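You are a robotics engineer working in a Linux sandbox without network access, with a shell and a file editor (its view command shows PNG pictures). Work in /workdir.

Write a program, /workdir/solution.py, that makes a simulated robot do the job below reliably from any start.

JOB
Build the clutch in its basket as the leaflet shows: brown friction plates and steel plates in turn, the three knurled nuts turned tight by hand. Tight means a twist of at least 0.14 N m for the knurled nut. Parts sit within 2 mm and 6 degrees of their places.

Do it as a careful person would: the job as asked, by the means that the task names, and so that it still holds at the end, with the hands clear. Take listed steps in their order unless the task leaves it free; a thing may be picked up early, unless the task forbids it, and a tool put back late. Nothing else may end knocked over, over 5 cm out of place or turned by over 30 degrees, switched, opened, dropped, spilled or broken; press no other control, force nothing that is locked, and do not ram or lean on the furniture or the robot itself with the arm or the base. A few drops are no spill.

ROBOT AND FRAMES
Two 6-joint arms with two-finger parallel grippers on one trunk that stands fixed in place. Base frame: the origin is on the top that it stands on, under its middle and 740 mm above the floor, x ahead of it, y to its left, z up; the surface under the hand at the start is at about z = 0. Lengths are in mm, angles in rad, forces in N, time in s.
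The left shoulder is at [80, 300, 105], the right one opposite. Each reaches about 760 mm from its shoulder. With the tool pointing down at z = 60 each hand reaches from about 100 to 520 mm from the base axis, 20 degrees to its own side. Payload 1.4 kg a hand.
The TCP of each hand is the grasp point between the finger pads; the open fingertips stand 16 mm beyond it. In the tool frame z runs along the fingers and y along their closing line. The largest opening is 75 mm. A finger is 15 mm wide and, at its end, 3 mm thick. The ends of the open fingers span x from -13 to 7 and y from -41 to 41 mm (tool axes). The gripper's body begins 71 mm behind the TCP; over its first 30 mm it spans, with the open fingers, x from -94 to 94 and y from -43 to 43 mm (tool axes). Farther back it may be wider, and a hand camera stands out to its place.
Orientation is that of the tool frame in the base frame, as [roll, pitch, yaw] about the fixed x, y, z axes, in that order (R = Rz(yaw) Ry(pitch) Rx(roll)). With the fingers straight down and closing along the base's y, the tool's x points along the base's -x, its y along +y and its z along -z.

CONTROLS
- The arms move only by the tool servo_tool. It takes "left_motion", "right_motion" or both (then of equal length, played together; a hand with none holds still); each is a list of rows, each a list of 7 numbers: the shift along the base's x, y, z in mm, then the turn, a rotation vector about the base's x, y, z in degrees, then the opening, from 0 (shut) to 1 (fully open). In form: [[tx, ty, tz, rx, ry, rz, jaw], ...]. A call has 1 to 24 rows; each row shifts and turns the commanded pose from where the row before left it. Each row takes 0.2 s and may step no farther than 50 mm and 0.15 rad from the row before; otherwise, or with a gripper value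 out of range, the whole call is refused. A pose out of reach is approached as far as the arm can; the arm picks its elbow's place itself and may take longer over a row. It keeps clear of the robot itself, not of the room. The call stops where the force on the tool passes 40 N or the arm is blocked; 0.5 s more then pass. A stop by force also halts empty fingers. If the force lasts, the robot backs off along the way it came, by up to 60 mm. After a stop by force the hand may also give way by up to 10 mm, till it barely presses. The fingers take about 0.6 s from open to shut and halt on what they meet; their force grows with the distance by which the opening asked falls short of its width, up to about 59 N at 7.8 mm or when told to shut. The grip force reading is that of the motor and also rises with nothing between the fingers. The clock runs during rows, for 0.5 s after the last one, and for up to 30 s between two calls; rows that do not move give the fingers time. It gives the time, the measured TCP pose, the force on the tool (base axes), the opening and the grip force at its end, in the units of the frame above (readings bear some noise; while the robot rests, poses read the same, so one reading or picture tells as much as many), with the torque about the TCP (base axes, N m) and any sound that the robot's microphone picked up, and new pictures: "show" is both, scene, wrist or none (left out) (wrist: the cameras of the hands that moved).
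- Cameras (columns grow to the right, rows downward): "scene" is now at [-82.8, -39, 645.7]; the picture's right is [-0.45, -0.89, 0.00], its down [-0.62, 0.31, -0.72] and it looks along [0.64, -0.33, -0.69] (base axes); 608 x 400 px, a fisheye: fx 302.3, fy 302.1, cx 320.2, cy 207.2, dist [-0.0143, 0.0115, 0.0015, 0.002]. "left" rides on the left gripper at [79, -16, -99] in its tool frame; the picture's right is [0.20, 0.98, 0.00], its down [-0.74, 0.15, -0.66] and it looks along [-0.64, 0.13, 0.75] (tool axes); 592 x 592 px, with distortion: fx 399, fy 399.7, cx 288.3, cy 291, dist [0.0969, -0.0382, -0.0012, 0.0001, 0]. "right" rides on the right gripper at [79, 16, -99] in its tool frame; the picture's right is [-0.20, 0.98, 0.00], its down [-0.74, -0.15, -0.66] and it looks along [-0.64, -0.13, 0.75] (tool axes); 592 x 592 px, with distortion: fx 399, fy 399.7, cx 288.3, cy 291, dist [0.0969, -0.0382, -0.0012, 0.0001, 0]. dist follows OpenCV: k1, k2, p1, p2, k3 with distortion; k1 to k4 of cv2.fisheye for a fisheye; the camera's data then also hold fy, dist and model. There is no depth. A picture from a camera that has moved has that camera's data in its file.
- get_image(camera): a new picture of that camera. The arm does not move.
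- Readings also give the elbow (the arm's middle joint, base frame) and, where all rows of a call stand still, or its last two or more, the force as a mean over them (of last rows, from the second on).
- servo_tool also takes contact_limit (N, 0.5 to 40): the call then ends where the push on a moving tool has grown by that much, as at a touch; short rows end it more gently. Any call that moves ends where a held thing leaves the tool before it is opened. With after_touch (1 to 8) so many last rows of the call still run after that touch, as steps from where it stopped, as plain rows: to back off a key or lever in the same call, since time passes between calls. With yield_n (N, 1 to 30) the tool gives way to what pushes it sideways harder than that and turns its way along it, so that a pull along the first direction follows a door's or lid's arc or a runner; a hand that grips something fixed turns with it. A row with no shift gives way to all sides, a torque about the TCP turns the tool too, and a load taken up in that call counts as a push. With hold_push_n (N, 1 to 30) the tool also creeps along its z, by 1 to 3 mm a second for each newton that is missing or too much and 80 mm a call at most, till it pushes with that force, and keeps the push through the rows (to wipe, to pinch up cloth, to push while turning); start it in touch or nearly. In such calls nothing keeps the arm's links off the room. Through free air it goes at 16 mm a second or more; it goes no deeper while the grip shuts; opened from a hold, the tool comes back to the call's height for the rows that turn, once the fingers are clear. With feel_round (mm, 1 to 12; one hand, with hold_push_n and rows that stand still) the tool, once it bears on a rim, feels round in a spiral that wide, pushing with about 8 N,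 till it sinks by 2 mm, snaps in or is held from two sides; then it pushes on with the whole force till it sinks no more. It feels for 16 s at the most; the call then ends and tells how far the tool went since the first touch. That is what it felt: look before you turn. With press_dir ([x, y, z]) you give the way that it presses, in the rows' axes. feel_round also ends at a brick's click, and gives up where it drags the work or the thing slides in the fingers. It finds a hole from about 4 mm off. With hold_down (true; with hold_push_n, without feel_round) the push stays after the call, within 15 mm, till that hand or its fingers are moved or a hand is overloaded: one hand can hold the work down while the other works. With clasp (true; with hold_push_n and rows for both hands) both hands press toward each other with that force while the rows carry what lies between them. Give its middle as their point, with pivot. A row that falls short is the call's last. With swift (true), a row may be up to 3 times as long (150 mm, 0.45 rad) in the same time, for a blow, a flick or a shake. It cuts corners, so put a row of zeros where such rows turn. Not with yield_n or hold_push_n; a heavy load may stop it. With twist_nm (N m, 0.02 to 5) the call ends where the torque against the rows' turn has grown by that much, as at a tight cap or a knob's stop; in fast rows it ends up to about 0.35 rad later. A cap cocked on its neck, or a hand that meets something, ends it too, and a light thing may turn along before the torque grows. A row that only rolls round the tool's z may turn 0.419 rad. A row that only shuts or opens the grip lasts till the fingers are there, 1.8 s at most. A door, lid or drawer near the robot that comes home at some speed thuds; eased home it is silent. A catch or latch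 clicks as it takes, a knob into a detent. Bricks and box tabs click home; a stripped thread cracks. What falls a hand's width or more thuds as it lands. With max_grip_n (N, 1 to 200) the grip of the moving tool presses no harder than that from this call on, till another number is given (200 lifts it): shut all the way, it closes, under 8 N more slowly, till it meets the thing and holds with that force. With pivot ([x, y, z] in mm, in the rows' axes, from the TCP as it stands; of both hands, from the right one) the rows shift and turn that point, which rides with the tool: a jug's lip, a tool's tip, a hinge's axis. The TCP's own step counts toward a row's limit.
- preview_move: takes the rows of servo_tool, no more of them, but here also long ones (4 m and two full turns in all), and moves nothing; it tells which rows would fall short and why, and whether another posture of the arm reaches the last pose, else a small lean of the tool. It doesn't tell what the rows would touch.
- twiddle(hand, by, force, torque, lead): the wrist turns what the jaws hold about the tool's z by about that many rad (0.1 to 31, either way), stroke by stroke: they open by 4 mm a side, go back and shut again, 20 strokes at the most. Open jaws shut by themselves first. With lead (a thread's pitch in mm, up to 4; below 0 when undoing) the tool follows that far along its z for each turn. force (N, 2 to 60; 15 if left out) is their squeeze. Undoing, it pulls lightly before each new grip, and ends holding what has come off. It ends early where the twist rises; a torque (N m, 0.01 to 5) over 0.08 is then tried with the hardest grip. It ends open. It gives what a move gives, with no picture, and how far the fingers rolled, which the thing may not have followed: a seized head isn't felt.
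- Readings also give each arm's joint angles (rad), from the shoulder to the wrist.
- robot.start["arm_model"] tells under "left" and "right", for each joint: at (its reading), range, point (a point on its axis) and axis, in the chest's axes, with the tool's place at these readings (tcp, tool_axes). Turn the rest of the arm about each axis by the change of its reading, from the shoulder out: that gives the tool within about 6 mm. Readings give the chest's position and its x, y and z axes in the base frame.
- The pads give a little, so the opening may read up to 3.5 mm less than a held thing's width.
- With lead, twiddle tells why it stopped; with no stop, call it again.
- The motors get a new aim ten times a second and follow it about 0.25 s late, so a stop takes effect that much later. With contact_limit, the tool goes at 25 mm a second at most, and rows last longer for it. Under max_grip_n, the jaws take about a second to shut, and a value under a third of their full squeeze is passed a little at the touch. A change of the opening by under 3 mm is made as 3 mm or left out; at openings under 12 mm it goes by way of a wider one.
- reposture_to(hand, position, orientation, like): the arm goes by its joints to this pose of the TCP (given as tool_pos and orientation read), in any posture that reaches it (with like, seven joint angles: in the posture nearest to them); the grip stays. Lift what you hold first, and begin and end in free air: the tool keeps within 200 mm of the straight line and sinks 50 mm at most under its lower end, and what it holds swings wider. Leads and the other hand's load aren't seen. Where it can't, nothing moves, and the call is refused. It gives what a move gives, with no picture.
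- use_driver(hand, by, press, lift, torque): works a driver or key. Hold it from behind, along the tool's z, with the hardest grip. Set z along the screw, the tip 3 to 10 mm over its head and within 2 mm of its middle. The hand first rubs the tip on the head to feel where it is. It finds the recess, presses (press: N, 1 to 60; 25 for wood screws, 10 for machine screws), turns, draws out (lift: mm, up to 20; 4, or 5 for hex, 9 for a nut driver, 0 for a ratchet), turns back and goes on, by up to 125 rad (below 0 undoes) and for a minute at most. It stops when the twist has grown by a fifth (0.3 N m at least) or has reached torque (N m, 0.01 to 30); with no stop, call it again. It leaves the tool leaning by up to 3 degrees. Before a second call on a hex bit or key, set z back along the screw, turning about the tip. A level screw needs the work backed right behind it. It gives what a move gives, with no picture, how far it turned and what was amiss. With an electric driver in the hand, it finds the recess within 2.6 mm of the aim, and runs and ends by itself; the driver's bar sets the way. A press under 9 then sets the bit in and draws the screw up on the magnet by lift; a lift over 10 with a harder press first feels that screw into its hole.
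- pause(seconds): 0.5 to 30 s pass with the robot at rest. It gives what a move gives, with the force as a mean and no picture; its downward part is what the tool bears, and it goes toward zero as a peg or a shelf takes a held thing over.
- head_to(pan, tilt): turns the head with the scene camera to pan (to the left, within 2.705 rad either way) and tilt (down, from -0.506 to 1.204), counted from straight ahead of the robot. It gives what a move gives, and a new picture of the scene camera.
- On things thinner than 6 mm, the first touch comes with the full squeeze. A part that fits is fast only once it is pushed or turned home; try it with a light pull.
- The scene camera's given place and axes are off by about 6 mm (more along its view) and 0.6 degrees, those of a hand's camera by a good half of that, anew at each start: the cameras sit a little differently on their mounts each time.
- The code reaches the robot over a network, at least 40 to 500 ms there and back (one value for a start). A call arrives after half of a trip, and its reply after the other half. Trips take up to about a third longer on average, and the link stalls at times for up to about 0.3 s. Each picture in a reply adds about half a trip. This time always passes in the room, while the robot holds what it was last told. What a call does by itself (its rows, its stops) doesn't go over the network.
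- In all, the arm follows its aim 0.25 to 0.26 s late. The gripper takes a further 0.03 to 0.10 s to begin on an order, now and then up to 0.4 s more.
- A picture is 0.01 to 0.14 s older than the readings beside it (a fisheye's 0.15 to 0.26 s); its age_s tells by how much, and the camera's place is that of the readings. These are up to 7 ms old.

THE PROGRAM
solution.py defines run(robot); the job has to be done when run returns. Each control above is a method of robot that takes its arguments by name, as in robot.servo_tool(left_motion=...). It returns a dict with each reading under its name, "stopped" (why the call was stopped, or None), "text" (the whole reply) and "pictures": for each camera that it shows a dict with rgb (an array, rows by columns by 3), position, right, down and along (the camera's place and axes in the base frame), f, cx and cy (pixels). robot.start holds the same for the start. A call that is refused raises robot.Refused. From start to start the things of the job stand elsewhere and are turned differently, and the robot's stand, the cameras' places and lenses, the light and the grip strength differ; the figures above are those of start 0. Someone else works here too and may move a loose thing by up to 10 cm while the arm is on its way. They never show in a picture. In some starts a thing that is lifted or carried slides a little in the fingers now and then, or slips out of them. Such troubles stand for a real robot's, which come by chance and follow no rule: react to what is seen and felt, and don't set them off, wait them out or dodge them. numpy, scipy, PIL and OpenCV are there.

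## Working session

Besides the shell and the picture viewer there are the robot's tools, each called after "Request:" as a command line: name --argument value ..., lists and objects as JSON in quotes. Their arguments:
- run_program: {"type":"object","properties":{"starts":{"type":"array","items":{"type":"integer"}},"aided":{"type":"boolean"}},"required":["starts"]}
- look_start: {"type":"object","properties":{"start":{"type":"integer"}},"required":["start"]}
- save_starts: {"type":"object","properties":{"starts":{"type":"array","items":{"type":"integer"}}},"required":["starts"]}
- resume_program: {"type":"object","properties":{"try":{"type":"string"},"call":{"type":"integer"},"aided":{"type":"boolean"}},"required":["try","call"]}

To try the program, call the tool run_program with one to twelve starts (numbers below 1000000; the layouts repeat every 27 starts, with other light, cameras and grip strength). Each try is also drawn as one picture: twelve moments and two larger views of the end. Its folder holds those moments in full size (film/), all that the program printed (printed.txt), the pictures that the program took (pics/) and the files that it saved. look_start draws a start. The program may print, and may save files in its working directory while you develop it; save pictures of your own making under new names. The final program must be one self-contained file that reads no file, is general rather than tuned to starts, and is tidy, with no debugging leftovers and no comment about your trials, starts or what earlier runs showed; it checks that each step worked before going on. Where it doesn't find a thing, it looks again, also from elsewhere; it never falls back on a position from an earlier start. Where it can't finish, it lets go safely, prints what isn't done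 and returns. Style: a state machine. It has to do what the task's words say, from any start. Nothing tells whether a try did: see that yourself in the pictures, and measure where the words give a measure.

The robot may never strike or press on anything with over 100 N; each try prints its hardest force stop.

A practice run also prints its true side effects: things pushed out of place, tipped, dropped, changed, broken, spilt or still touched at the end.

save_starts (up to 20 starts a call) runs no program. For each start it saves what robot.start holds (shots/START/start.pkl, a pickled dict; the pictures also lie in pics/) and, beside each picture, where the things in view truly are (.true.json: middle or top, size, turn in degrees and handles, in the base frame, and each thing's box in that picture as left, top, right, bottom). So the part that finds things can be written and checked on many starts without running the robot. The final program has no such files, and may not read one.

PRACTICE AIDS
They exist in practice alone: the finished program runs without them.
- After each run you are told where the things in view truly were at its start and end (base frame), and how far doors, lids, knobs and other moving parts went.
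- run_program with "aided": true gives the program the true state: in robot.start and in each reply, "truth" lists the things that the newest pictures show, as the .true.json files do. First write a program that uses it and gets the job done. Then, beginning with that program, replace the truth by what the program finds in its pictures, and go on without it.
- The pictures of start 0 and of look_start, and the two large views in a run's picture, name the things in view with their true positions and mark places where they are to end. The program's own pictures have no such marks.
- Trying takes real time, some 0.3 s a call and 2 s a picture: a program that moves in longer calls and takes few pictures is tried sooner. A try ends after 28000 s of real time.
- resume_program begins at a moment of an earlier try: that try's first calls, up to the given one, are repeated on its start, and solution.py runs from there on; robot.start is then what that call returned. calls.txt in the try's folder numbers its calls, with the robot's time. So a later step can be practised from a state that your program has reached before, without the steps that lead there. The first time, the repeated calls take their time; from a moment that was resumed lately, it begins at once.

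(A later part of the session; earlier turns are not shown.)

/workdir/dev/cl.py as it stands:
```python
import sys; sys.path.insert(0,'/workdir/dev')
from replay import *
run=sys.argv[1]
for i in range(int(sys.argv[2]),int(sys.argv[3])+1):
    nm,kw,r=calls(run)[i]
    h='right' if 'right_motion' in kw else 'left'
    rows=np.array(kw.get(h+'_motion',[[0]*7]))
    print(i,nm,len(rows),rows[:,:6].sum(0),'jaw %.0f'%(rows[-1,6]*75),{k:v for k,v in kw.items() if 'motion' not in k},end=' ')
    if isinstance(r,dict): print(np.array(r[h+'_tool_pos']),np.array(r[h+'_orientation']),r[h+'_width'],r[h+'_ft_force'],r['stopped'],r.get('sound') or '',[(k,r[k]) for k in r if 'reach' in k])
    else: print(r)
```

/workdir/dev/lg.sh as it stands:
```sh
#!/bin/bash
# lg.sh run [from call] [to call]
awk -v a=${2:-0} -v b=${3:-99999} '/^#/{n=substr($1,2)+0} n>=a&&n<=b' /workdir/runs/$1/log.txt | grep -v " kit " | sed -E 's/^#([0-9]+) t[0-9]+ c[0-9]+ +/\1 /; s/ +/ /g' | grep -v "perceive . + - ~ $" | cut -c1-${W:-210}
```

```bash
cd /workdir && W=210 dev/lg.sh 019_start100 | grep -v "kit " | grep -n "pin\|TROUBLE\|rak" | cut -d: -f2- | head -70
```

```text
12 perceive r + S(30.1,164.9,13.2 t0 y12)s1.5 F(29.7,304.8,14.4 t0 y42)s1.1 nut(115.0,33.4,7.0 t0 y0)s1.1 ret(134.7,214.8,22.0 t0 y0)s1.3 ret(134.8,164.8,22.0 t0 y0)s1.3 pin(130.1,119.3,22.3 t0 y-0)s1.1 - ~ 
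26 perceive r + ret(134.9,115.1,22.0 t0 y-0)s1.6 - pin(130.1,119.3,22.3 t0 y-0)s1.1 ~ 
30 perceive r + pin(175.3,-359.5,7.5 t91 y-170)s1.5 - ~ PP(69.3,-374.4,15.0 t7 y92)s1.5
49 perceive r + pin(-2.8,182.7,7.5 t90 y170)s0.9 ret(135.1,165.1,22.0 t0 y-0)s1.7 - ~ 
120 == inspect pin(-2.8,182.7,7.5 t90 y170)s0.9TRUE none 
122 perceive r + ret(134.8,215.1,22.0 t0 y0)s1.7 - pin(-1.4,185.2,7.5 t90 y-127)s1.0 ~ 
205 == inspect pin(175.3,-359.6,7.5 t91 y-173)s1.4TRUE none 
205 plan pin(175.3,-359.6,7.5 t91 y-173)s1.4 None
207 plan pin(175.2,-359.7,7.5 t91 y-170)s1.7 None
207 == make_room pin(175.2,-359.7,7.5 t91 y-170)s1.7TRUE(174.7,-359.9,7.0 t90 y91 z[-1.0, 16.0]) 
207 == rake pin(175.2,-359.7,7.5 t91 y-170)s1.7TRUE(174.7,-359.9,7.0 t90 y91 z[-1.0, 16.0]) 
207 raking ('(182.2,-360.9,20.7 t124 y26)', '(178.8,-343.2,20.7 t124 y26)', array([-0.08, 1.32, 0.55, 0.26, 1.77, 1.68]))
214 == inspect pin(171.7,-342.1,7.5 t91 y-170)s0.0TRUE(176.1,-357.1,7.0 t90 y92 z[-3.0, 18.0]) 
216 perceive r + pin(175.5,-355.0,7.5 t90 y-177)s1.6 - nut(146.3,-224.8,19.0 t1 y-0)s1.1 pin(171.7,-342.1,7.5 t91 y-170)s0.0 ~ 
216 == inspect pin(175.5,-355.0,7.5 t90 y-177)s1.6TRUE(176.1,-357.1,7.0 t90 y92 z[-3.0, 18.0]) 
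216 plan pin(175.5,-355.0,7.5 t90 y-177)s1.6 None
218 plan pin(175.2,-354.4,7.5 t90 y-177)s1.7 None
218 == make_room pin(175.2,-354.4,7.5 t90 y-177)s1.7TRUE(176.1,-357.1,7.0 t90 y92 z[-3.0, 18.0]) 
218 == rake pin(175.2,-354.4,7.5 t90 y-177)s1.7TRUE(176.1,-357.1,7.0 t90 y92 z[-3.0, 18.0]) 
218 raking ('(182.1,-355.7,20.7 t124 y26)', '(178.6,-338.0,20.7 t124 y26)', array([-0.08, 1.28, 0.63, 0.22, 1.77, 1.68]))
224 == inspect pin(171.6,-336.8,7.5 t90 y-177)s0.0TRUE(173.9,-347.9,7.0 t90 y96 z[-1.0, 16.0]) 
226 perceive r + - ~ pin(173.7,-345.8,7.5 t90 y-174)s2.0
226 plan pin(173.7,-345.8,7.5 t90 y-174)s2.0 None
226 == make_room pin(173.7,-345.8,7.5 t90 y-174)s2.0TRUE(173.9,-347.9,7.0 t90 y96 z[-1.0, 16.0]) 
226 == rake pin(173.7,-345.8,7.5 t90 y-174)s2.0TRUE(173.9,-347.9,7.0 t90 y96 z[-1.0, 16.0]) 
226 raking ('(179.5,-345.8,21.4 t124 y12)', '(185.8,-326.8,21.4 t124 y12)', array([-0.01, 1.26, 0.63, 0.3 , 2.03, 1.89]))
232 == inspect pin(179.9,-326.8,7.5 t90 y-174)s0.0TRUE(178.2,-336.6,8.0 t90 y98 z[-3.0, 18.0]) 
234 perceive r + - nut(146.6,-224.1,19.0 t0 y0)s1.5 ~ pin(177.7,-335.7,7.5 t91 y-172)s2.0
234 plan pin(177.7,-335.7,7.5 t91 y-172)s2.0 None
234 == make_room pin(177.7,-335.7,7.5 t91 y-172)s2.0TRUE(178.2,-336.6,8.0 t90 y98 z[-3.0, 18.0]) 
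234 == rake pin(177.7,-335.7,7.5 t91 y-172)s2.0TRUE(178.2,-336.6,8.0 t90 y98 z[-3.0, 18.0]) 
234 raking ('(183.0,-338.7,20.6 t124 y-137)', '(188.5,-210.8,20.6 t124 y-137)', array([ 0.03, 1.24, 0.7 , 0.18, 1.62, -1.56]))
242 == inspect pin(183.2,-207.8,7.5 t91 y-172)s0.0TRUE(173.2,-314.7,8.0 t90 y-100 z[-2.0, 17.0]) 
244 perceive r + - pin(183.2,-207.8,7.5 t91 y-172)s0.0 ~ 
246 perceive r + nut(147.8,-148.8,19.0 t0 y-0)s1.3 pin(173.8,-314.2,7.5 t90 y-16)s1.1 - ~ 
246 == inspect pin(173.8,-314.2,7.5 t90 y-16)s1.1TRUE(173.2,-314.7,8.0 t90 y-100 z[-2.0, 17.0]) 
246 plan pin(173.8,-314.2,7.5 t90 y-16)s1.1 None
248 plan pin(174.0,-314.4,7.5 t90 y-20)s1.9 None
248 == make_room pin(174.0,-314.4,7.5 t90 y-20)s1.9TRUE(173.2,-314.7,8.0 t90 y-100 z[-2.0, 17.0]) 
248 plan- pin(174.0,-314.4,7.5 t90 y-20)s1.9 None
248 == rake pin(174.0,-314.4,7.5 t90 y-20)s1.9TRUE(173.2,-314.7,8.0 t90 y-100 z[-2.0, 17.0]) 
248 raking ('(183.6,-316.9,21.3 t130 y44)', '(186.9,-189.0,21.3 t130 y44)', array([-0.1 , 1.22, 0.67, 0.33, 1.5 , 1.5 ]))
256 == inspect pin(177.2,-186.4,7.5 t90 y-20)s0.0TRUE(172.5,-295.6,7.0 t90 y98 z[-3.0, 18.0]) 
259 perceive r + - pin(177.2,-186.4,7.5 t90 y-20)s0.0 ~ 
261 perceive r + pin(172.2,-294.5,7.5 t90 y10)s1.1 - ~ 
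261 == inspect pin(172.2,-294.5,7.5 t90 y10)s1.1TRUE(172.5,-295.6,7.0 t90 y98 z[-3.0, 18.0]) 
261 plan pin(172.2,-294.5,7.5 t90 y10)s1.1 None
263 plan pin(172.3,-295.0,7.5 t90 y5)s1.8 None
263 == make_room pin(172.3,-295.0,7.5 t90 y5)s1.8TRUE(172.5,-295.6,7.0 t90 y98 z[-3.0, 18.0]) 
263 plan- pin(172.3,-295.0,7.5 t90 y5)s1.8 None
263 == rake pin(172.3,-295.0,7.5 t90 y5)s1.8TRUE(172.5,-295.6,7.0 t90 y98 z[-3.0, 18.0]) 
263 raking ('(179.0,-298.3,20.1 t136 y22)', '(179.6,-218.3,20.1 t136 y22)', array([-0.01, 1.15, 0.72, 0.49, 1.83, 1.84]))
269 == inspect pin(172.9,-215.0,7.5 t90 y5)s0.0TRUE(169.7,-265.9,7.0 t90 y-77 z[-3.0, 18.0]) 
272 perceive r + pin(169.4,-265.1,7.5 t90 y-165)s1.9 - pin(172.9,-215.0,7.5 t90 y5)s0.0 ~ 
272 == inspect pin(169.4,-265.1,7.5 t90 y-165)s1.9TRUE(169.7,-265.9,7.0 t90 y-77 z[-3.0, 18.0]) 
272 plan pin(169.4,-265.1,7.5 t90 y-165)s1.9 None
275 plan pin(169.0,-264.0,7.4 t90 y-161)s1.9 None
275 == make_room pin(169.0,-264.0,7.4 t90 y-161)s1.9TRUE(169.7,-265.9,7.0 t90 y-77 z[-3.0, 18.0]) 
275 plan- pin(169.0,-264.0,7.4 t90 y-161)s1.9 None
275 == rake pin(169.0,-264.0,7.4 t90 y-161)s1.9TRUE(169.7,-265.9,7.0 t90 y-77 z[-3.0, 18.0]) 
275 raking ('(175.6,-265.2,20.5 t130 y24)', '(175.2,-245.2,20.5 t130 y24)', array([0.04, 0.93, 1.21, 0.11, 1.87, 1.81]))
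281 == inspect pin(168.5,-244.0,7.4 t90 y-161)s0.0TRUE(167.6,-256.7,7.0 t90 y-75 z[-1.0, 16.0]) 
283 perceive r + - ~ pin(168.0,-256.0,7.4 t91 y-166)s2.2
283 plan pin(168.0,-256.0,7.4 t91 y-166)s2.2 None
283 == make_room pin(168.0,-256.0,7.4 t91 y-166)s2.2TRUE(167.6,-256.7,7.0 t90 y-75 z[-1.0, 16.0]) 
283 plan- pin(168.0,-256.0,7.4 t91 y-166)s2.2 None
283 == rake pin(168.0,-256.0,7.4 t91 y-166)s2.2TRUE(167.6,-256.7,7.0 t90 y-75 z[-1.0, 16.0]) 
283 raking ('(175.0,-256.1,21.6 t124 y-103)', '(155.6,-251.5,21.6 t124 y-103)', array([-0.03, 0.9 , 1.35, -0.05, 1.09, -1.95]))
290 == inspect pin(148.5,-251.4,7.4 t91 y-166)s0.0TRUE(172.5,-258.8,8.0 t90 y-49 z[-1.0, 16.0]) 
293 perceive r + pin(172.3,-258.4,7.4 t90 y-145)s2.2 - ~ 
```

```bash
cd /workdir && W=230 dev/lg.sh 019_start100 293 400 | grep -v "kit " | head -75
```

```text
293 perceive r + pin(172.3,-258.4,7.4 t90 y-145)s2.2 - ~ 
299 == choose todo10
299 == inspect pin(172.3,-258.4,7.4 t91 y-143)s2.2TRUE(172.5,-258.8,8.0 t90 y-49 z[-1.0, 16.0]) 
299 plan pin(172.3,-258.4,7.4 t91 y-143)s2.2 None
301 plan pin(172.4,-257.4,7.4 t91 y-142)s2.0 None
301 == make_room pin(172.4,-257.4,7.4 t91 y-142)s2.0TRUE(172.5,-258.8,8.0 t90 y-49 z[-1.0, 16.0]) 
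301 plan- pin(172.4,-257.4,7.4 t91 y-142)s2.0 None
301 == rake pin(172.4,-257.4,7.4 t91 y-142)s2.0TRUE(172.5,-258.8,8.0 t90 y-49 z[-1.0, 16.0]) 
301 raking ('(176.2,-261.0,20.0 t136 y24)', '(174.0,-193.1,20.0 t136 y24)', array([0.03, 0.98, 1.06, 0.31, 1.82, 1.83]))
307 == inspect pin(170.1,-189.4,7.4 t91 y-142)s0.0TRUE(171.1,-206.5,8.0 t90 y-62 z[-1.0, 16.0]) 
310 perceive r + - pin(170.1,-189.4,7.4 t91 y-142)s0.0 ~ 
310 == choose todo10
310 == search 
312 perceive r + pin(170.9,-205.5,7.5 t90 y23)s1.1 - ~ 
312 == choose todo10
312 == inspect pin(170.9,-205.5,7.5 t90 y23)s1.1TRUE(171.1,-206.5,8.0 t90 y-62 z[-1.0, 16.0]) 
312 plan pin(170.9,-205.5,7.5 t90 y23)s1.1 None
314 plan pin(171.4,-205.2,7.5 t90 y22)s2.1 None
314 == make_room pin(171.4,-205.2,7.5 t90 y22)s2.1TRUE(171.1,-206.5,8.0 t90 y-62 z[-1.0, 16.0]) 
314 plan- pin(171.4,-205.2,7.5 t90 y22)s2.1 None
314 plan-- pin(171.4,-205.2,7.5 t90 y22)s2.1 None
314 == rake pin(171.4,-205.2,7.5 t90 y22)s2.1TRUE(171.1,-206.5,8.0 t90 y-62 z[-1.0, 16.0]) 
314 raking ('(173.8,-208.1,20.6 t130 y20)', '(177.1,-188.4,20.6 t130 y20)', array([0.13, 0.8 , 1.46, 0.05, 1.98, 1.93]))
321 == inspect pin(174.7,-185.5,7.5 t90 y22)s0.0TRUE(173.9,-192.3,7.0 t90 y116 z[-1.0, 16.0]) 
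324 perceive r + - ~ pin(174.1,-191.8,7.5 t90 y20)s2.0
324 plan pin(174.1,-191.8,7.5 t90 y20)s2.0 r cost 109.2 slant 135 w15 held [7.71 0. 7.06] q [-0.01 1.05 0.8 0.71 0.9 -1.19] -> spot (-130.0,-50.0,7.5 t90 y36)
326 perceive r + - ~ nut(218.1,-261.0,6.9 t2 y-1)s2.2 nut(146.7,-150.6,19.0 t1 y-1)s2.7 pin(172.7,-193.5,7.4 t90 y14)s1.9
326 plan pin(172.7,-193.5,7.4 t90 y14)s1.9 None
328 perceive r + - ~ pin(174.0,-191.7,7.4 t90 y-142)s2.0
328 plan pin(174.0,-191.7,7.4 t90 y-142)s2.0 r cost 109.4 slant 135 w15 held [7.71 0. 7.06] q [-0. 1.04 0.82 0.69 0.92 -1.17] -> spot (-130.0,-50.0,7.5 t90 y36)
330 perceive r + - ~ pin(172.1,-193.1,7.4 t90 y-145)s1.9
330 plan pin(172.1,-193.1,7.4 t90 y-145)s1.9 None
332 perceive r + - ~ nut(220.0,-260.0,6.8 t2 y-3)s1.6 pin(174.0,-191.7,7.4 t90 y-148)s1.9
332 plan pin(174.0,-191.7,7.4 t90 y-148)s1.9 r cost 110.4 slant 135 w15 held [7.71 0. 7.06] q [-0.01 1.07 0.76 0.75 0.9 -1.21] -> spot (-130.0,-50.0,7.5 t90 y36)
334 perceive r + - ~ nut(216.6,-260.3,6.6 t1 y-2)s2.2 pin(171.0,-193.4,7.4 t91 y-146)s2.1
334 plan pin(171.0,-193.4,7.4 t91 y-146)s2.1 None
334 !! TROUBLE the lifter pin does not show well enough
334 == recover 
334 == choose todo10
334 == inspect pin(171.0,-193.4,7.4 t91 y-146)s2.1TRUE(173.9,-192.3,7.0 t90 y116 z[-1.0, 16.0]) 
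334 plan pin(171.0,-193.4,7.4 t91 y-146)s2.1 None
336 perceive r + - ~ pin(173.9,-191.8,7.4 t91 y-148)s1.8
336 plan pin(173.9,-191.8,7.4 t91 y-148)s1.8 r cost 111.0 slant 135 w15 held [7.71 0. 7.06] q [-0.01 1.08 0.73 0.76 0.9 -1.22] -> spot (-130.0,-50.0,7.5 t90 y36)
338 perceive r + - ~ nut(218.5,-261.2,6.6 t2 y-3)s2.3
338 == grasp pin(172.8,-193.4,7.3 t91 y-151)s2.1TRUE(173.9,-192.3,7.0 t90 y116 z[-1.0, 16.0]) 
345 grip 0 -> 13.4 tool (172.1,-191.4,18.8 t134 y-139)
347 weigh True 0.62 [0.8 0.2 0.6|-0.5 1.7 -0.5] part (172.3,-195.6,35.6 t92 y-71) w13.4 F [ 3.2 -0.3 0.3] TRUE(172.5,-195.2,35.0 t90 y116 z[26.0, 45.0])
347 == carry 
348 == put_down 
349 weigh True 0.60 [0.0 0.0 0.1|0.7 2.7 0.6] part (-130.4,-52.4,45.4 t94 y141) w13.4 F [ 1.3 -0.3 0.2] TRUE(-130.1,-53.7,45.0 t89 y-59 z[35.0, 54.0])
351 grip 24 -> 24.3 tool (-128.5,-54.9,19.7 t129 y-160)
353 perceive r + - ~ pin(-126.3,-53.0,7.5 t91 y128)s2.8
353 == choose todo10
353 == inspect pin(-126.3,-53.0,7.5 t91 y128)s2.8TRUE(-128.0,-54.4,7.0 t90 y-55 z[-3.0, 18.0]) 
353 plan pin(-126.3,-53.0,7.5 t91 y128)s2.8 r cost 121.5 slant 90 w15 held [-6.5 0. 11.3] q [-0.27 0.19 2.04 0.86 1.57 1.45] -> spot (-170.0,-70.0,7.5 t90 y-126)
356 perceive r + - ~ pin(-128.1,-54.8,7.5 t90 y126)s2.3
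356 == grasp pin(-128.1,-54.8,7.5 t90 y126)s2.3TRUE(-128.0,-54.4,7.0 t90 y-55 z[-3.0, 18.0]) 
359 grip 0 -> 13.6 tool (-122.5,-52.4,17.3 t179 y35)
361 weigh True 0.73 [-0.5 -0.2 -0.3|0.0 1.6 1.0] part (-128.7,-53.7,48.0 t89 y-113) w13.6 F [ 0. 0.4 -0.5] TRUE(-128.7,-53.7,48.0 t90 y-56 z[38.0, 58.0])
361 == carry 
362 == put_down 
363 weigh True 0.75 [0.0 -0.0 0.1|0.0 0.3 0.1] part (-190.9,-88.9,51.8 t90 y-104) w13.6 F [-0.9 0.5 -0.5] TRUE(-190.9,-89.1,52.0 t91 y24 z[41.0, 62.0])
365 grip 24 -> 23.7 tool (-191.4,-84.4,17.0 t178 y113)
367 perceive r + - ~ pin(-192.3,-91.7,7.5 t90 y-68)s2.4
367 == choose todo10
367 == inspect pin(-192.3,-91.7,7.5 t90 y-68)s2.4TRUE(-192.3,-91.9,7.0 t90 y23 z[-1.0, 16.0]) 
367 plan pin(-192.3,-91.7,7.5 t90 y-68)s2.4 r cost 100.5 slant 49 w15 held [-6.7 0. 15.95] q [-0.42 -0.28 2.64 0.02 1.55 -0.05] -> spot (-130.0,-50.0,11.8 t0 y-129)
369 == grasp pin(-192.8,-91.6,7.5 t90 y-67)s2.5TRUE(-192.3,-91.9,7.0 t90 y23 z[-1.0, 16.0]) 
374 grip 0 -> 13.4 tool (-197.1,-81.2,17.1 t138 y113)
376 weigh True 0.72 [-0.5 0.3 -0.3|0.4 1.1 0.5] part (-194.9,-86.1,43.1 t88 y-68) w13.4 F [ 0.2 0.1 -1.1] TRUE(-193.0,-91.2,42.0 t89 y19 z[32.0, 51.0])
376 == carry 
377 == put_down 
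378 weigh True 0.73 [-0.3 0.1 -0.1|-0.6 0.8 -0.6] part (-211.0,-133.0,51.6 t6 y-149) w13.4 F [-1. 0.9 -0.6] TRUE(-210.7,-132.9,46.0 t7 y-133 z[35.0, 58.0])
380 grip 24 -> 24.3 tool (-216.7,-136.7,33.5 t133 y31)
382 == choose todo10
```

```bash
cd /workdir && cat dev/around.sh; for r in 92 93 89; do echo "--- $r"; W=220 dev/around.sh 019_start$r "TROUBLE" 1 7 9; done
```

```text
#!/bin/bash
# around.sh RUN "pattern" [k-th] [before] [after]
n=$(grep "$2" /workdir/runs/$1/log.txt | sed -n "${3:-1}p" | cut -d# -f2 | cut -d' ' -f1)
/workdir/dev/lg.sh $1 $((n-${4:-8})) $((n+${5:-3}))
--- 92
288 perceive r + - ret(134.8,165.1,22.0 t1 y0)s1.4 ~ 
288 == grasp ret(135.1,115.0,22.0 t0 y0)s2.3TRUE(135.0,115.0,22.0 t0 y-90 z[20.0, 24.0]) 
292 !! TROUBLE the fingers did not get round the spring retainer
292 == recover 
293 == choose todo6
293 == inspect ret(134.7,214.7,22.0 t1 y0)s1.6TRUE(135.0,165.0,22.0 t0 y-90 z[20.0, 24.0]) 
293 plan ret(134.7,214.7,22.0 t1 y0)s1.6 r cost 8.7 slant 22 w20 held [ 2.36 0. 13.02] q [ 0.88 0.99 0.71 0.98 1.58 -0.09] -> seat (26.4,0.0,90.5 t0 y55)
295 perceive r + ret(134.8,166.0,22.0 t0 y-0)s2.8 - ~ 
295 == grasp ret(134.9,215.7,22.0 t0 y-0)s2.5TRUE(135.0,215.0,22.0 t0 y-90 z[20.0, 24.0]) 
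300 grip 0 -> 18.6 tool (132.8,213.8,34.5 t158 y-130)
--- 93
231 == check 
232 seated bear 0.64 n0 (-0.0,-0.3,74.8 t2 y0) off [-0.0 -0.3 0.3|-0.2 -1.9 0.1] TRUE(0.0,0.0,75.0 t0 y-166 z[70.0, 80.0]) turn 0.1
232 == choose todo10
232 == inspect pin(59.8,-408.2,10.2 t1 y1)s1.6TRUE(60.0,-408.0,10.0 t0 y42 z[0.0, 21.0]) 
232 plan pin(59.8,-408.2,10.2 t1 y1)s1.6 r cost 0.4 slant 0 w15 held [ 0.5 0. 17.25] q [-0.62 0.54 1.53 1.07 1.57 0.02] -> seat (0.0,0.0,80.8 t0 y-4)
234 == grasp pin(60.4,-408.1,10.2 t1 y0)s2.2TRUE(60.0,-408.0,10.0 t0 y42 z[0.0, 21.0]) 
237 grip 0 -> 0.0 tool (60.9,-408.0,26.1 t179 y144)
238 grip 24 -> 23.9 tool (60.3,-407.5,24.2 t179 y144)
238 !! TROUBLE the fingers missed the lifter pin
238 == recover 
239 == choose todo10
239 == inspect pin(60.4,-408.1,10.2 t1 y0)s2.2TRUE(97.0,-338.0,10.0 t0 y43 z[0.0, 21.0]) 
239 plan pin(60.4,-408.1,10.2 t1 y0)s2.2 r cost 0.4 slant 0 w15 held [ 0.5 0. 17.25] q [-0.59 0.53 1.54 1.06 1.58 -0.21] -> seat (0.0,0.0,80.8 t0 y-4)
241 perceive r + pin(97.7,-337.5,10.2 t1 y0)s2.1 - pin(60.4,-408.1,10.2 t1 y0)s2.2 ~ 
241 == choose todo10
241 == inspect pin(97.7,-337.5,10.2 t1 y0)s2.1TRUE(97.0,-338.0,10.0 t0 y43 z[0.0, 21.0]) 
241 plan pin(97.7,-337.5,10.2 t1 y0)s2.1 r cost 0.4 slant 0 w15 held [ 0.5 0. 17.25] q [-0.37 0.53 1.54 1.06 1.56 -0.21] -> seat (0.0,0.0,80.8 t0 y-4)
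243 == grasp pin(97.6,-337.7,10.2 t1 y-0)s2.2TRUE(97.0,-338.0,10.0 t0 y43 z[0.0, 21.0]) 
--- 89
236 == grasp pin(188.0,-189.6,10.2 t1 y1)s2.3TRUE(188.0,-189.0,10.0 t0 y-90 z[0.0, 21.0]) 
242 !! TROUBLE the fingers did not get round the lifter pin
242 == recover 
243 == choose todo10
243 == inspect pin(188.0,-189.6,10.2 t1 y1)s2.3TRUE(188.0,-189.0,10.0 t0 y-90 z[0.0, 21.0]) 
243 plan pin(188.0,-189.6,10.2 t1 y1)s2.3 r cost 1.0 slant 0 w15 held [ 0.5 0. 17.25] q [ 0.13 0.63 1.38 1.09 1.58 -1.17] -> seat (0.0,0.0,80.8 t0 y-3)
245 perceive r + - spr(143.0,62.0,13.9 t0 y-0)s1.9 ~ nut(103.4,-193.2,9.2 t37 y-180)s2.2
245 == grasp pin(188.0,-187.6,10.2 t1 y1)s2.3TRUE(188.0,-189.0,10.0 t0 y-90 z[0.0, 21.0]) 
250 grip 0 -> 13.3 tool (187.5,-188.1,27.0 t179 y-104)
```

```bash
cd /workdir && python dev/cl.py 019_start92 288 293 | cut -c1-260; python dev/cl.py 019_start89 236 243 | cut -c1-260; for r in 97; do echo "--- $r"; W=220 dev/around.sh 019_start$r "TROUBLE" 1 7 22; done
```

```text
288 servo_tool 1 [0. 0. 0. 0. 0. 0.] jaw 29 {'show': 'wrist'} 
236 servo_tool 1 [0. 0. 0. 0. 0. 0.] jaw 24 {'show': 'wrist'} 
--- 97
164 perceive r + - ~ F(-198.0,36.9,4.1 t1 y-0)s2.0
164 == grasp F(-198.0,36.9,4.1 t1 y-0)s2.0 
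169 grip 0 -> 17.4 tool (-240.2,11.4,17.8 t179 y120)
170 CUT stopped in row 6 (right hand): the held thing left the tool; the commanded pose is now the measured one
171 !! TROUBLE the friction plate is not in the fingers as it should be
171 == recover 
173 perceive r + F(-203.3,38.3,2.1 t0 y-0)s1.4 - ~ 
175 == choose todo13
175 == inspect F(-203.3,38.3,2.1 t0 y-0)s1.4 
175 plan F(-203.3,38.3,2.1 t0 y-0)s1.4 r cost 4.4 slant 0 w19 held [ 0.5 -48. 14.9] q [ 0. -0.04 2.31 0.85 1.58 0.24] -> seat (0.0,0.0,61.0 t0 y-0)
177 == grasp F(-203.0,38.2,2.3 t0 y-0)s2.0 
182 grip 0 -> 17.4 tool (-160.7,60.8,17.1 t180 y120)
184 weigh True 0.67 [-0.4 -0.0 0.2|0.1 0.0 -0.3] part (-204.6,39.5,42.0 t1 y-60) w17.4 F [ 1. -0.3 -1.6] 
184 == carry 
185 == insert 
186 weigh True 0.67 [-0.0 0.0 -0.0|-0.0 -0.0 -0.1] part (-0.8,0.2,112.3 t1 y-0) w17.4 F [ 0.6 -0.3 -0.2] 
188 weigh True 0.68 [-0.0 -0.0 0.0|-0.0 0.0 -0.0] part (1.0,1.8,66.3 t0 y0) w17.4 F [ 0.1 -1.3 0.5] 
190 weigh True 0.69 [-0.0 -0.0 0.0|0.0 -0.0 -0.0] part (0.4,1.3,59.6 t0 y0) w17.4 F [-0.2 0.7 0.5] 
191 grip 28 -> 28.3 tool (1.4,48.9,74.0 t180 y180)
192 == check 
193 seated F 0.67 n0 (0.1,0.4,53.3 t0 y-0) off [0.1 0.4 0.3|-0.0 -0.2 -0.0] turn -0.1
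193 == choose todo12
193 == inspect PP(-229.9,-110.6,10.6 t0 y163)s2.3 
193 plan PP(-229.9,-110.6,10.6 t0 y163)s2.3 r cost 0.5 slant 0 w31 held [ 0.5 0. 16. ] q [-0.53 0.37 1.77 0.97 1.59 -0. ] -> seat (0.0,0.0,64.5 t0 y-0)Traceback (most recent call last):
  File "/workdir/dev/cl.py", line 9, in <module>
    if isinstance(r,dict): print(np.array(r[h+'_tool_pos']),np.array(r[h+'_orientation']),r[h+'_width'],r[h+'_ft_force'],r['stopped'],r.get('sound') or '',[(k,r[k]) for k in r if 'reach' in k])
                           ~~~~~^^^^^^^^^^^^^^^^^^^^^^^^^^^^^^^^^^^^^^^^^^^^^^^^^^^^^^^^^^^^^^^^^^^^^^^^^^^^^^^^^^^^^^^^^^^^^^^^^^^^^^^^^^^^^^^^^^^^^^^^^^^^^^^^^^^^^^^^^^^^^^^^^^^^^^^^^^^^^^^^^
  File "/workdir/dev/soldev.py", line 2422, in print
    if 'file' not in k and a and a[0] == 'Trouble:':
                                 ^^^^^^^^^^^^^^^^^^
ValueError: The truth value of an array with more than one element is ambiguous. Use a.any() or a.all()
Traceback (most recent call last):
  File "/workdir/dev/cl.py", line 9, in <module>
    if isinstance(r,dict): print(np.array(r[h+'_tool_pos']),np.array(r[h+'_orientation']),r[h+'_width'],r[h+'_ft_force'],r['stopped'],r.get('sound') or '',[(k,r[k]) for k in r if 'reach' in k])
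                           ~~~~~^^^^^^^^^^^^^^^^^^^^^^^^^^^^^^^^^^^^^^^^^^^^^^^^^^^^^^^^^^^^^^^^^^^^^^^^^^^^^^^^^^^^^^^^^^^^^^^^^^^^^^^^^^^^^^^^^^^^^^^^^^^^^^^^^^^^^^^^^^^^^^^^^^^^^^^^^^^^^^^^^
  File "/workdir/dev/soldev.py", line 2422, in print
    if 'file' not in k and a and a[0] == 'Trouble:':
                                 ^^^^^^^^^^^^^^^^^^
ValueError: The truth value of an array with more than one element is ambiguous. Use a.any() or a.all()
```

```bash
cd /workdir && cat build.sh && ls src dev && wc -l src/*.py && cat dev/trace.py && cat dev/m_full.py
```

```text
#!/bin/bash
# build.sh [dev main file]  -> solution.py ; dev/sol.py = src only ; dev/soldev.py = src + trace
cd /workdir
cat src/[a-z]_*.py > dev/sol.py
cat dev/sol.py dev/logproxy.py dev/trace.py > dev/soldev.py
if [ -n "$1" ]; then cat dev/soldev.py "$1" > /tmp/sol.py; else cp dev/sol.py /tmp/sol.py; fi
python -m py_compile /tmp/sol.py && cp /tmp/sol.py solution.py
dev:
__pycache__
around.sh
cal.pkl
calls.py
cam.py
cl.py
crop.py
dims.py
dry.py
ed.py
exp1.py
exp2.py
exp_common.py
grasps.py
joints.py
kin.py
kin0.py
lay.py
lg.sh
logproxy.py
ls.py
m_basket.py
m_cal.py
m_far.py
m_finger.py
m_full.py
m_nut.py
m_plates.py
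m_small.py
m_survey.py
m_try.py
measure.py
p4.pkl
ptest.py
replay.py
shape.py
sheet.py
sol.py
soldev.py
stagecache.py
startkeys.pkl
stats.py
trace.py

src:
a_geometry.py
b_shapes.py
c_vision.py
d_arm.py
e_plan.py
f_find.py
g_world.py
h_job.py
   106 src/a_geometry.py
   271 src/b_shapes.py
   213 src/c_vision.py
   191 src/d_arm.py
   437 src/e_plan.py
   313 src/f_find.py
   335 src/g_world.py
   520 src/h_job.py
  2386 total
import sys as _sys, resource as _res, traceback as _tb
_L = {'f': None, 'robot': None}
def log(*a):
    if _L['f'] is None: _L['f'] = open(_L.get('path', 'log.txt'), 'w')
    r = _L['robot']; print('#%d t%.0f c%.0f' % (r.n, r.last.get('clock', 0), _tm.process_time()), *a, file=_L['f'], flush=True)
_seen = {}
def print(*a, **k):
    import builtins
    if 'file' not in k and a and a[0] == 'Trouble:':
        key = str(a[1])[:40]; _seen[key] = _seen.get(key, 0) + 1
        if _seen[key] > 1: return
        a = ('T:', str(a[1])[:70])
    builtins.print(*a, **k)
SHORT = {FRICTION: 'F', STEEL: 'S', PRESSURE: 'PP', BEARING: 'bear', PIN: 'pin', SPRING: 'spr', RETAINER: 'ret', NUT: 'nut', None: '-'}
def ps(T): return '(%.1f,%.1f,%.1f t%.0f y%.0f)' % (*T[:3, 3], tilt(T), np.degrees(np.arctan2(T[1, 0], T[0, 0])))
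def pp(p): return SHORT[p.kind] + ps(p.T) + 's%.1f' % p.sure
def gs(d): return '[%.1f %.1f %.1f|%.1f %.1f %.1f]' % (*d[:3], *np.degrees(d[3:]))
def wrap(cls, name, before=None, after=None):
    f = getattr(cls, name) if cls else globals()[name]
    def g(*a, **k):
        c = before(*a, **k) if before else None
        r = f(*a, **k)
        if after: after(r, c, *a, **k)
        return r
    g.__name__ = name
    if cls: setattr(cls, name, g)
    else: globals()[name] = g
def _state(name):
    def b(job):
        log('==', name, pp(job.part) + true_of(job.part) if job.part and name in ('inspect', 'grasp', 'make_room', 'rake') else '', 'todo%d' % len(job.todo) if name == 'choose' else '')
        if name in ('choose', 'run_down', 'insert', 'check', 'recover') and _L.get('snap', True): snapshot(job, name)
    wrap(Job, name, b)
for _n in 'prepare search choose inspect make_room rake grasp carry put_down insert start_thread run_down tighten check recover finish'.split(): _state(_n)
_CONST = {**{SHORT[k]: k for k in PLATES + SMALL}, **{n: globals()[n] for n in 'WALL BINS POLE LEAFLET ARM_PLATE'.split()}}
class _P(_pk.Pickler):
    def persistent_id(s, o):
        if isinstance(o, Proxy) or o is _L['robot']: return 'robot'
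        for k, v in _CONST.items():
            if o is v: return k
        if type(o).__module__ == __name__ and isinstance(o, type): return 'cls:' + o.__name__
        if o is _mk: return 'cls:_mk'
    def reducer_override(s, o):
        if type(o).__name__ in ('Job', 'Fixture', 'World', 'Arm', 'Part', 'Step', 'Plan', 'Grip', 'Goal'): return _mk, (type(o).__name__,), o.__dict__
        return NotImplemented
def _mk(n): return object.__new__(globals()[n])
class _U(_pk.Unpickler):
    def persistent_load(s, k): return _L['robot'] if k == 'robot' else globals()[k[4:]] if k.startswith('cls:') else _CONST[k]
def snapshot(job, name):
    try: _snapshot(job, name)
    except Exception as e: log('snapshot failed', e)
def _snapshot(job, name):
    o, job.outlooks = job.outlooks, {}
    _os.makedirs('snap', exist_ok=True)
    with open('snap/%04d_%s.pkl' % (job.robot.n, name), 'wb') as f: _P(f).dump(job)
    job.outlooks = o
def restore(path):
    job = _U(open(path, 'rb')).load(); n = len(job.todo); job.todo = job.todo if _L.get('keep') else leaflet_steps()[-n:]; return job
def _kit(r, c, w, view, arm, cov):
    m = view.ground(view.centre * [1, .7], 20); d = apply(r.T, m) - m
    log('   kit %.2f n%d shift %.1f %.1f %.1f' % (r.score, r.count, *d))
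wrap(World, 'fixture_in', None, _kit)
def _perc(r, c, w, arm):
    new = [p for p in w.parts if p not in c]; gone = [p for p in c if p not in w.parts]
    moved = [pp(p) for p in c if p in w.parts and norm(p.p - c[p][:3, 3]) > 2]
    log('   perceive', arm.hand[0], '+', ' '.join(map(pp, new)), '-', ' '.join(map(pp, gone)), '~', ' '.join(moved))
wrap(World, 'perceive', lambda w, arm: {p: p.T for p in w.parts}, _perc)
wrap(World, 'weigh', lambda w, v, a: w.held, lambda r, c, w, v, a: log('   weigh', r, '%.2f' % _L.get('rate', 0), gs(gap(c, w.held)), 'part', ps(w.load.T), 'w%.1f' % a.width, 'F', a.force, true_of(w.load)))
wrap(None, 'refit', None, lambda r, c, *a, **k: _L.__setitem__('rate', r.score))
wrap(World, 'seated', None, lambda r, c, w, v, p, seat: log('   seated', SHORT[p.kind], '%.2f n0' % p.score, ps(p.T), 'off', gs(gap(seat, p.T)), true_of(p), 'turn %.1f' % np.degrees(gap(pose(), w.fixture.basket)[5])))
def _plan(r, c, job, part, *ign):
    log('   plan' + '-' * len(ign), pp(part), None if not r else '%s cost %.1f slant %.0f w%.0f held %s q %s -> %s %s' % (r.arm.hand[0], r.cost, r.grip.slant, r.grip.width, r.grip.held[:3, 3], r.arm.solve(r.take @ inv(r.grip.held), -.1), 'seat' if r.goal.seat else 'spot', ps(r.put)))
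wrap(Job, 'plan_for', None, _plan)
wrap(None, 'raking', None, lambda r, c, arm, p, s: log('   raking', r and (ps(r[0]), ps(r[1]), arm.solve(r[0], -.1))))
wrap(Arm, 'grip', None, lambda r, c, a, w, **k: (w != NUT_FREE and k.get('max_grip_n', 200) == 200) and log('   grip %.0f -> %.1f tool %s' % (w, a.width, ps(a.tool()))))
wrap(Arm, 'play', None, lambda r, c, a, *x, **k: a.cut_short and log('   CUT', a.cut_short))
wrap(Job, 'stroke', None, lambda r, c, j, *a, **k: log('   stroke', np.round(a, 2), 'deg %.0f' % (r[0] * 360), r[1], 'tw %.2f' % _L.get('tw', 0), _L.get('F'), _L.get('err')))
def _tw(r, c, a, *x, **k):
    if 'twist_nm' in k: _L.update(tw=a.twist, F=a.force, err=gs(gap(a.reading, a.chain(x[0][-1])[1])) if x[0] else '')
wrap(Arm, 'play', None, _tw)
wrap(Job, 'nut_height', None, lambda r, c, j, h: log('   nut_height %.1f -> %.1f' % (h, r), '%.2f' % _L.get('rate', 0), ps(j.part.T), true_of(j.part), 'turn %.1f' % np.degrees(gap(pose(), j.world.fixture.basket)[5])))
def _tr(self, *a): Exception.__init__(self, *a); log('!! TROUBLE', *a)
Trouble.__init__ = _tr
def which(robot):
    key = np.array(robot.start['pictures']['scene']['position']) if 'scene' in robot.start['pictures'] else np.zeros(3)
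    m = _pk.load(open('/workdir/dev/startkeys.pkl', 'rb'))
    return next((s for s, k in m.items() if norm(k - key) < .01), None)
def summary(job):
    log('parts', ' '.join(map(pp, job.world.parts)))
    print('calls', job.robot.n, 'cpu %.0f' % _tm.process_time(), 'MB', _res.getrusage(0).ru_maxrss // 1024, 'todo', len(job.todo), 'troubles', list(_seen.values()))
_SH = {'friction plate': 'F', 'steel clutch plate': 'S', 'clutch spring': 'spr', 'release bearing': 'bear', 'lifter pin': 'pin', 'knurled nut': 'nut', 'pressure plate': 'PP', 'spring retainer': 'ret'}
def startno(): return int(_os.getcwd().split('start')[-1].split('_')[0].split('/')[0])
def true_of(part):
    t = _L['robot'].last.get('truth')
    if not t: return ''
    if 'K' not in _L and _L['robot'].start.get('truth'): t = _L['robot'].start['truth'] + t
    t = t['things'] if isinstance(t, dict) else t
    b = next((x for x in t if 'basket' in x['name']), None)
    if b: _L['K'] = inv(pose(rz(radians(b['yaw'] + 90)), (*b['centre'][:2], 0)))
    if 'K' not in _L: return ''
    c = [(apply(_L['K'], x['centre']), x) for x in t if _SH.get(x['name']) == SHORT[part.kind]]
    if not c: return 'TRUE none'
    p, x = min(c, key=lambda c: norm(c[0] - part.p))
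    return 'TRUE(%.1f,%.1f,%.1f t%s y%.0f z%s)' % (*p, x['tilt'], x['yaw'] + np.degrees(np.arctan2(_L['K'][1, 0], _L['K'][0, 0])), x['foot_top_z'])
def text(r): return ' '.join(str(r['text']).split())[:420]
def guarded(job, state=None, limit=3000):
    choose = Job.choose
    Job.choose = lambda j: choose(j) if j.robot.last['clock'] < limit else None
    if state: Job.prepare = getattr(Job, state)
    try: job.run()
    except Exception: log(_tb.format_exc()); print(_tb.format_exc()[-400:])
    summary(job)
def run(robot):
    robot = _L['robot'] = Proxy(robot); log('start', startno()); guarded(Job(robot), limit=1700)
```

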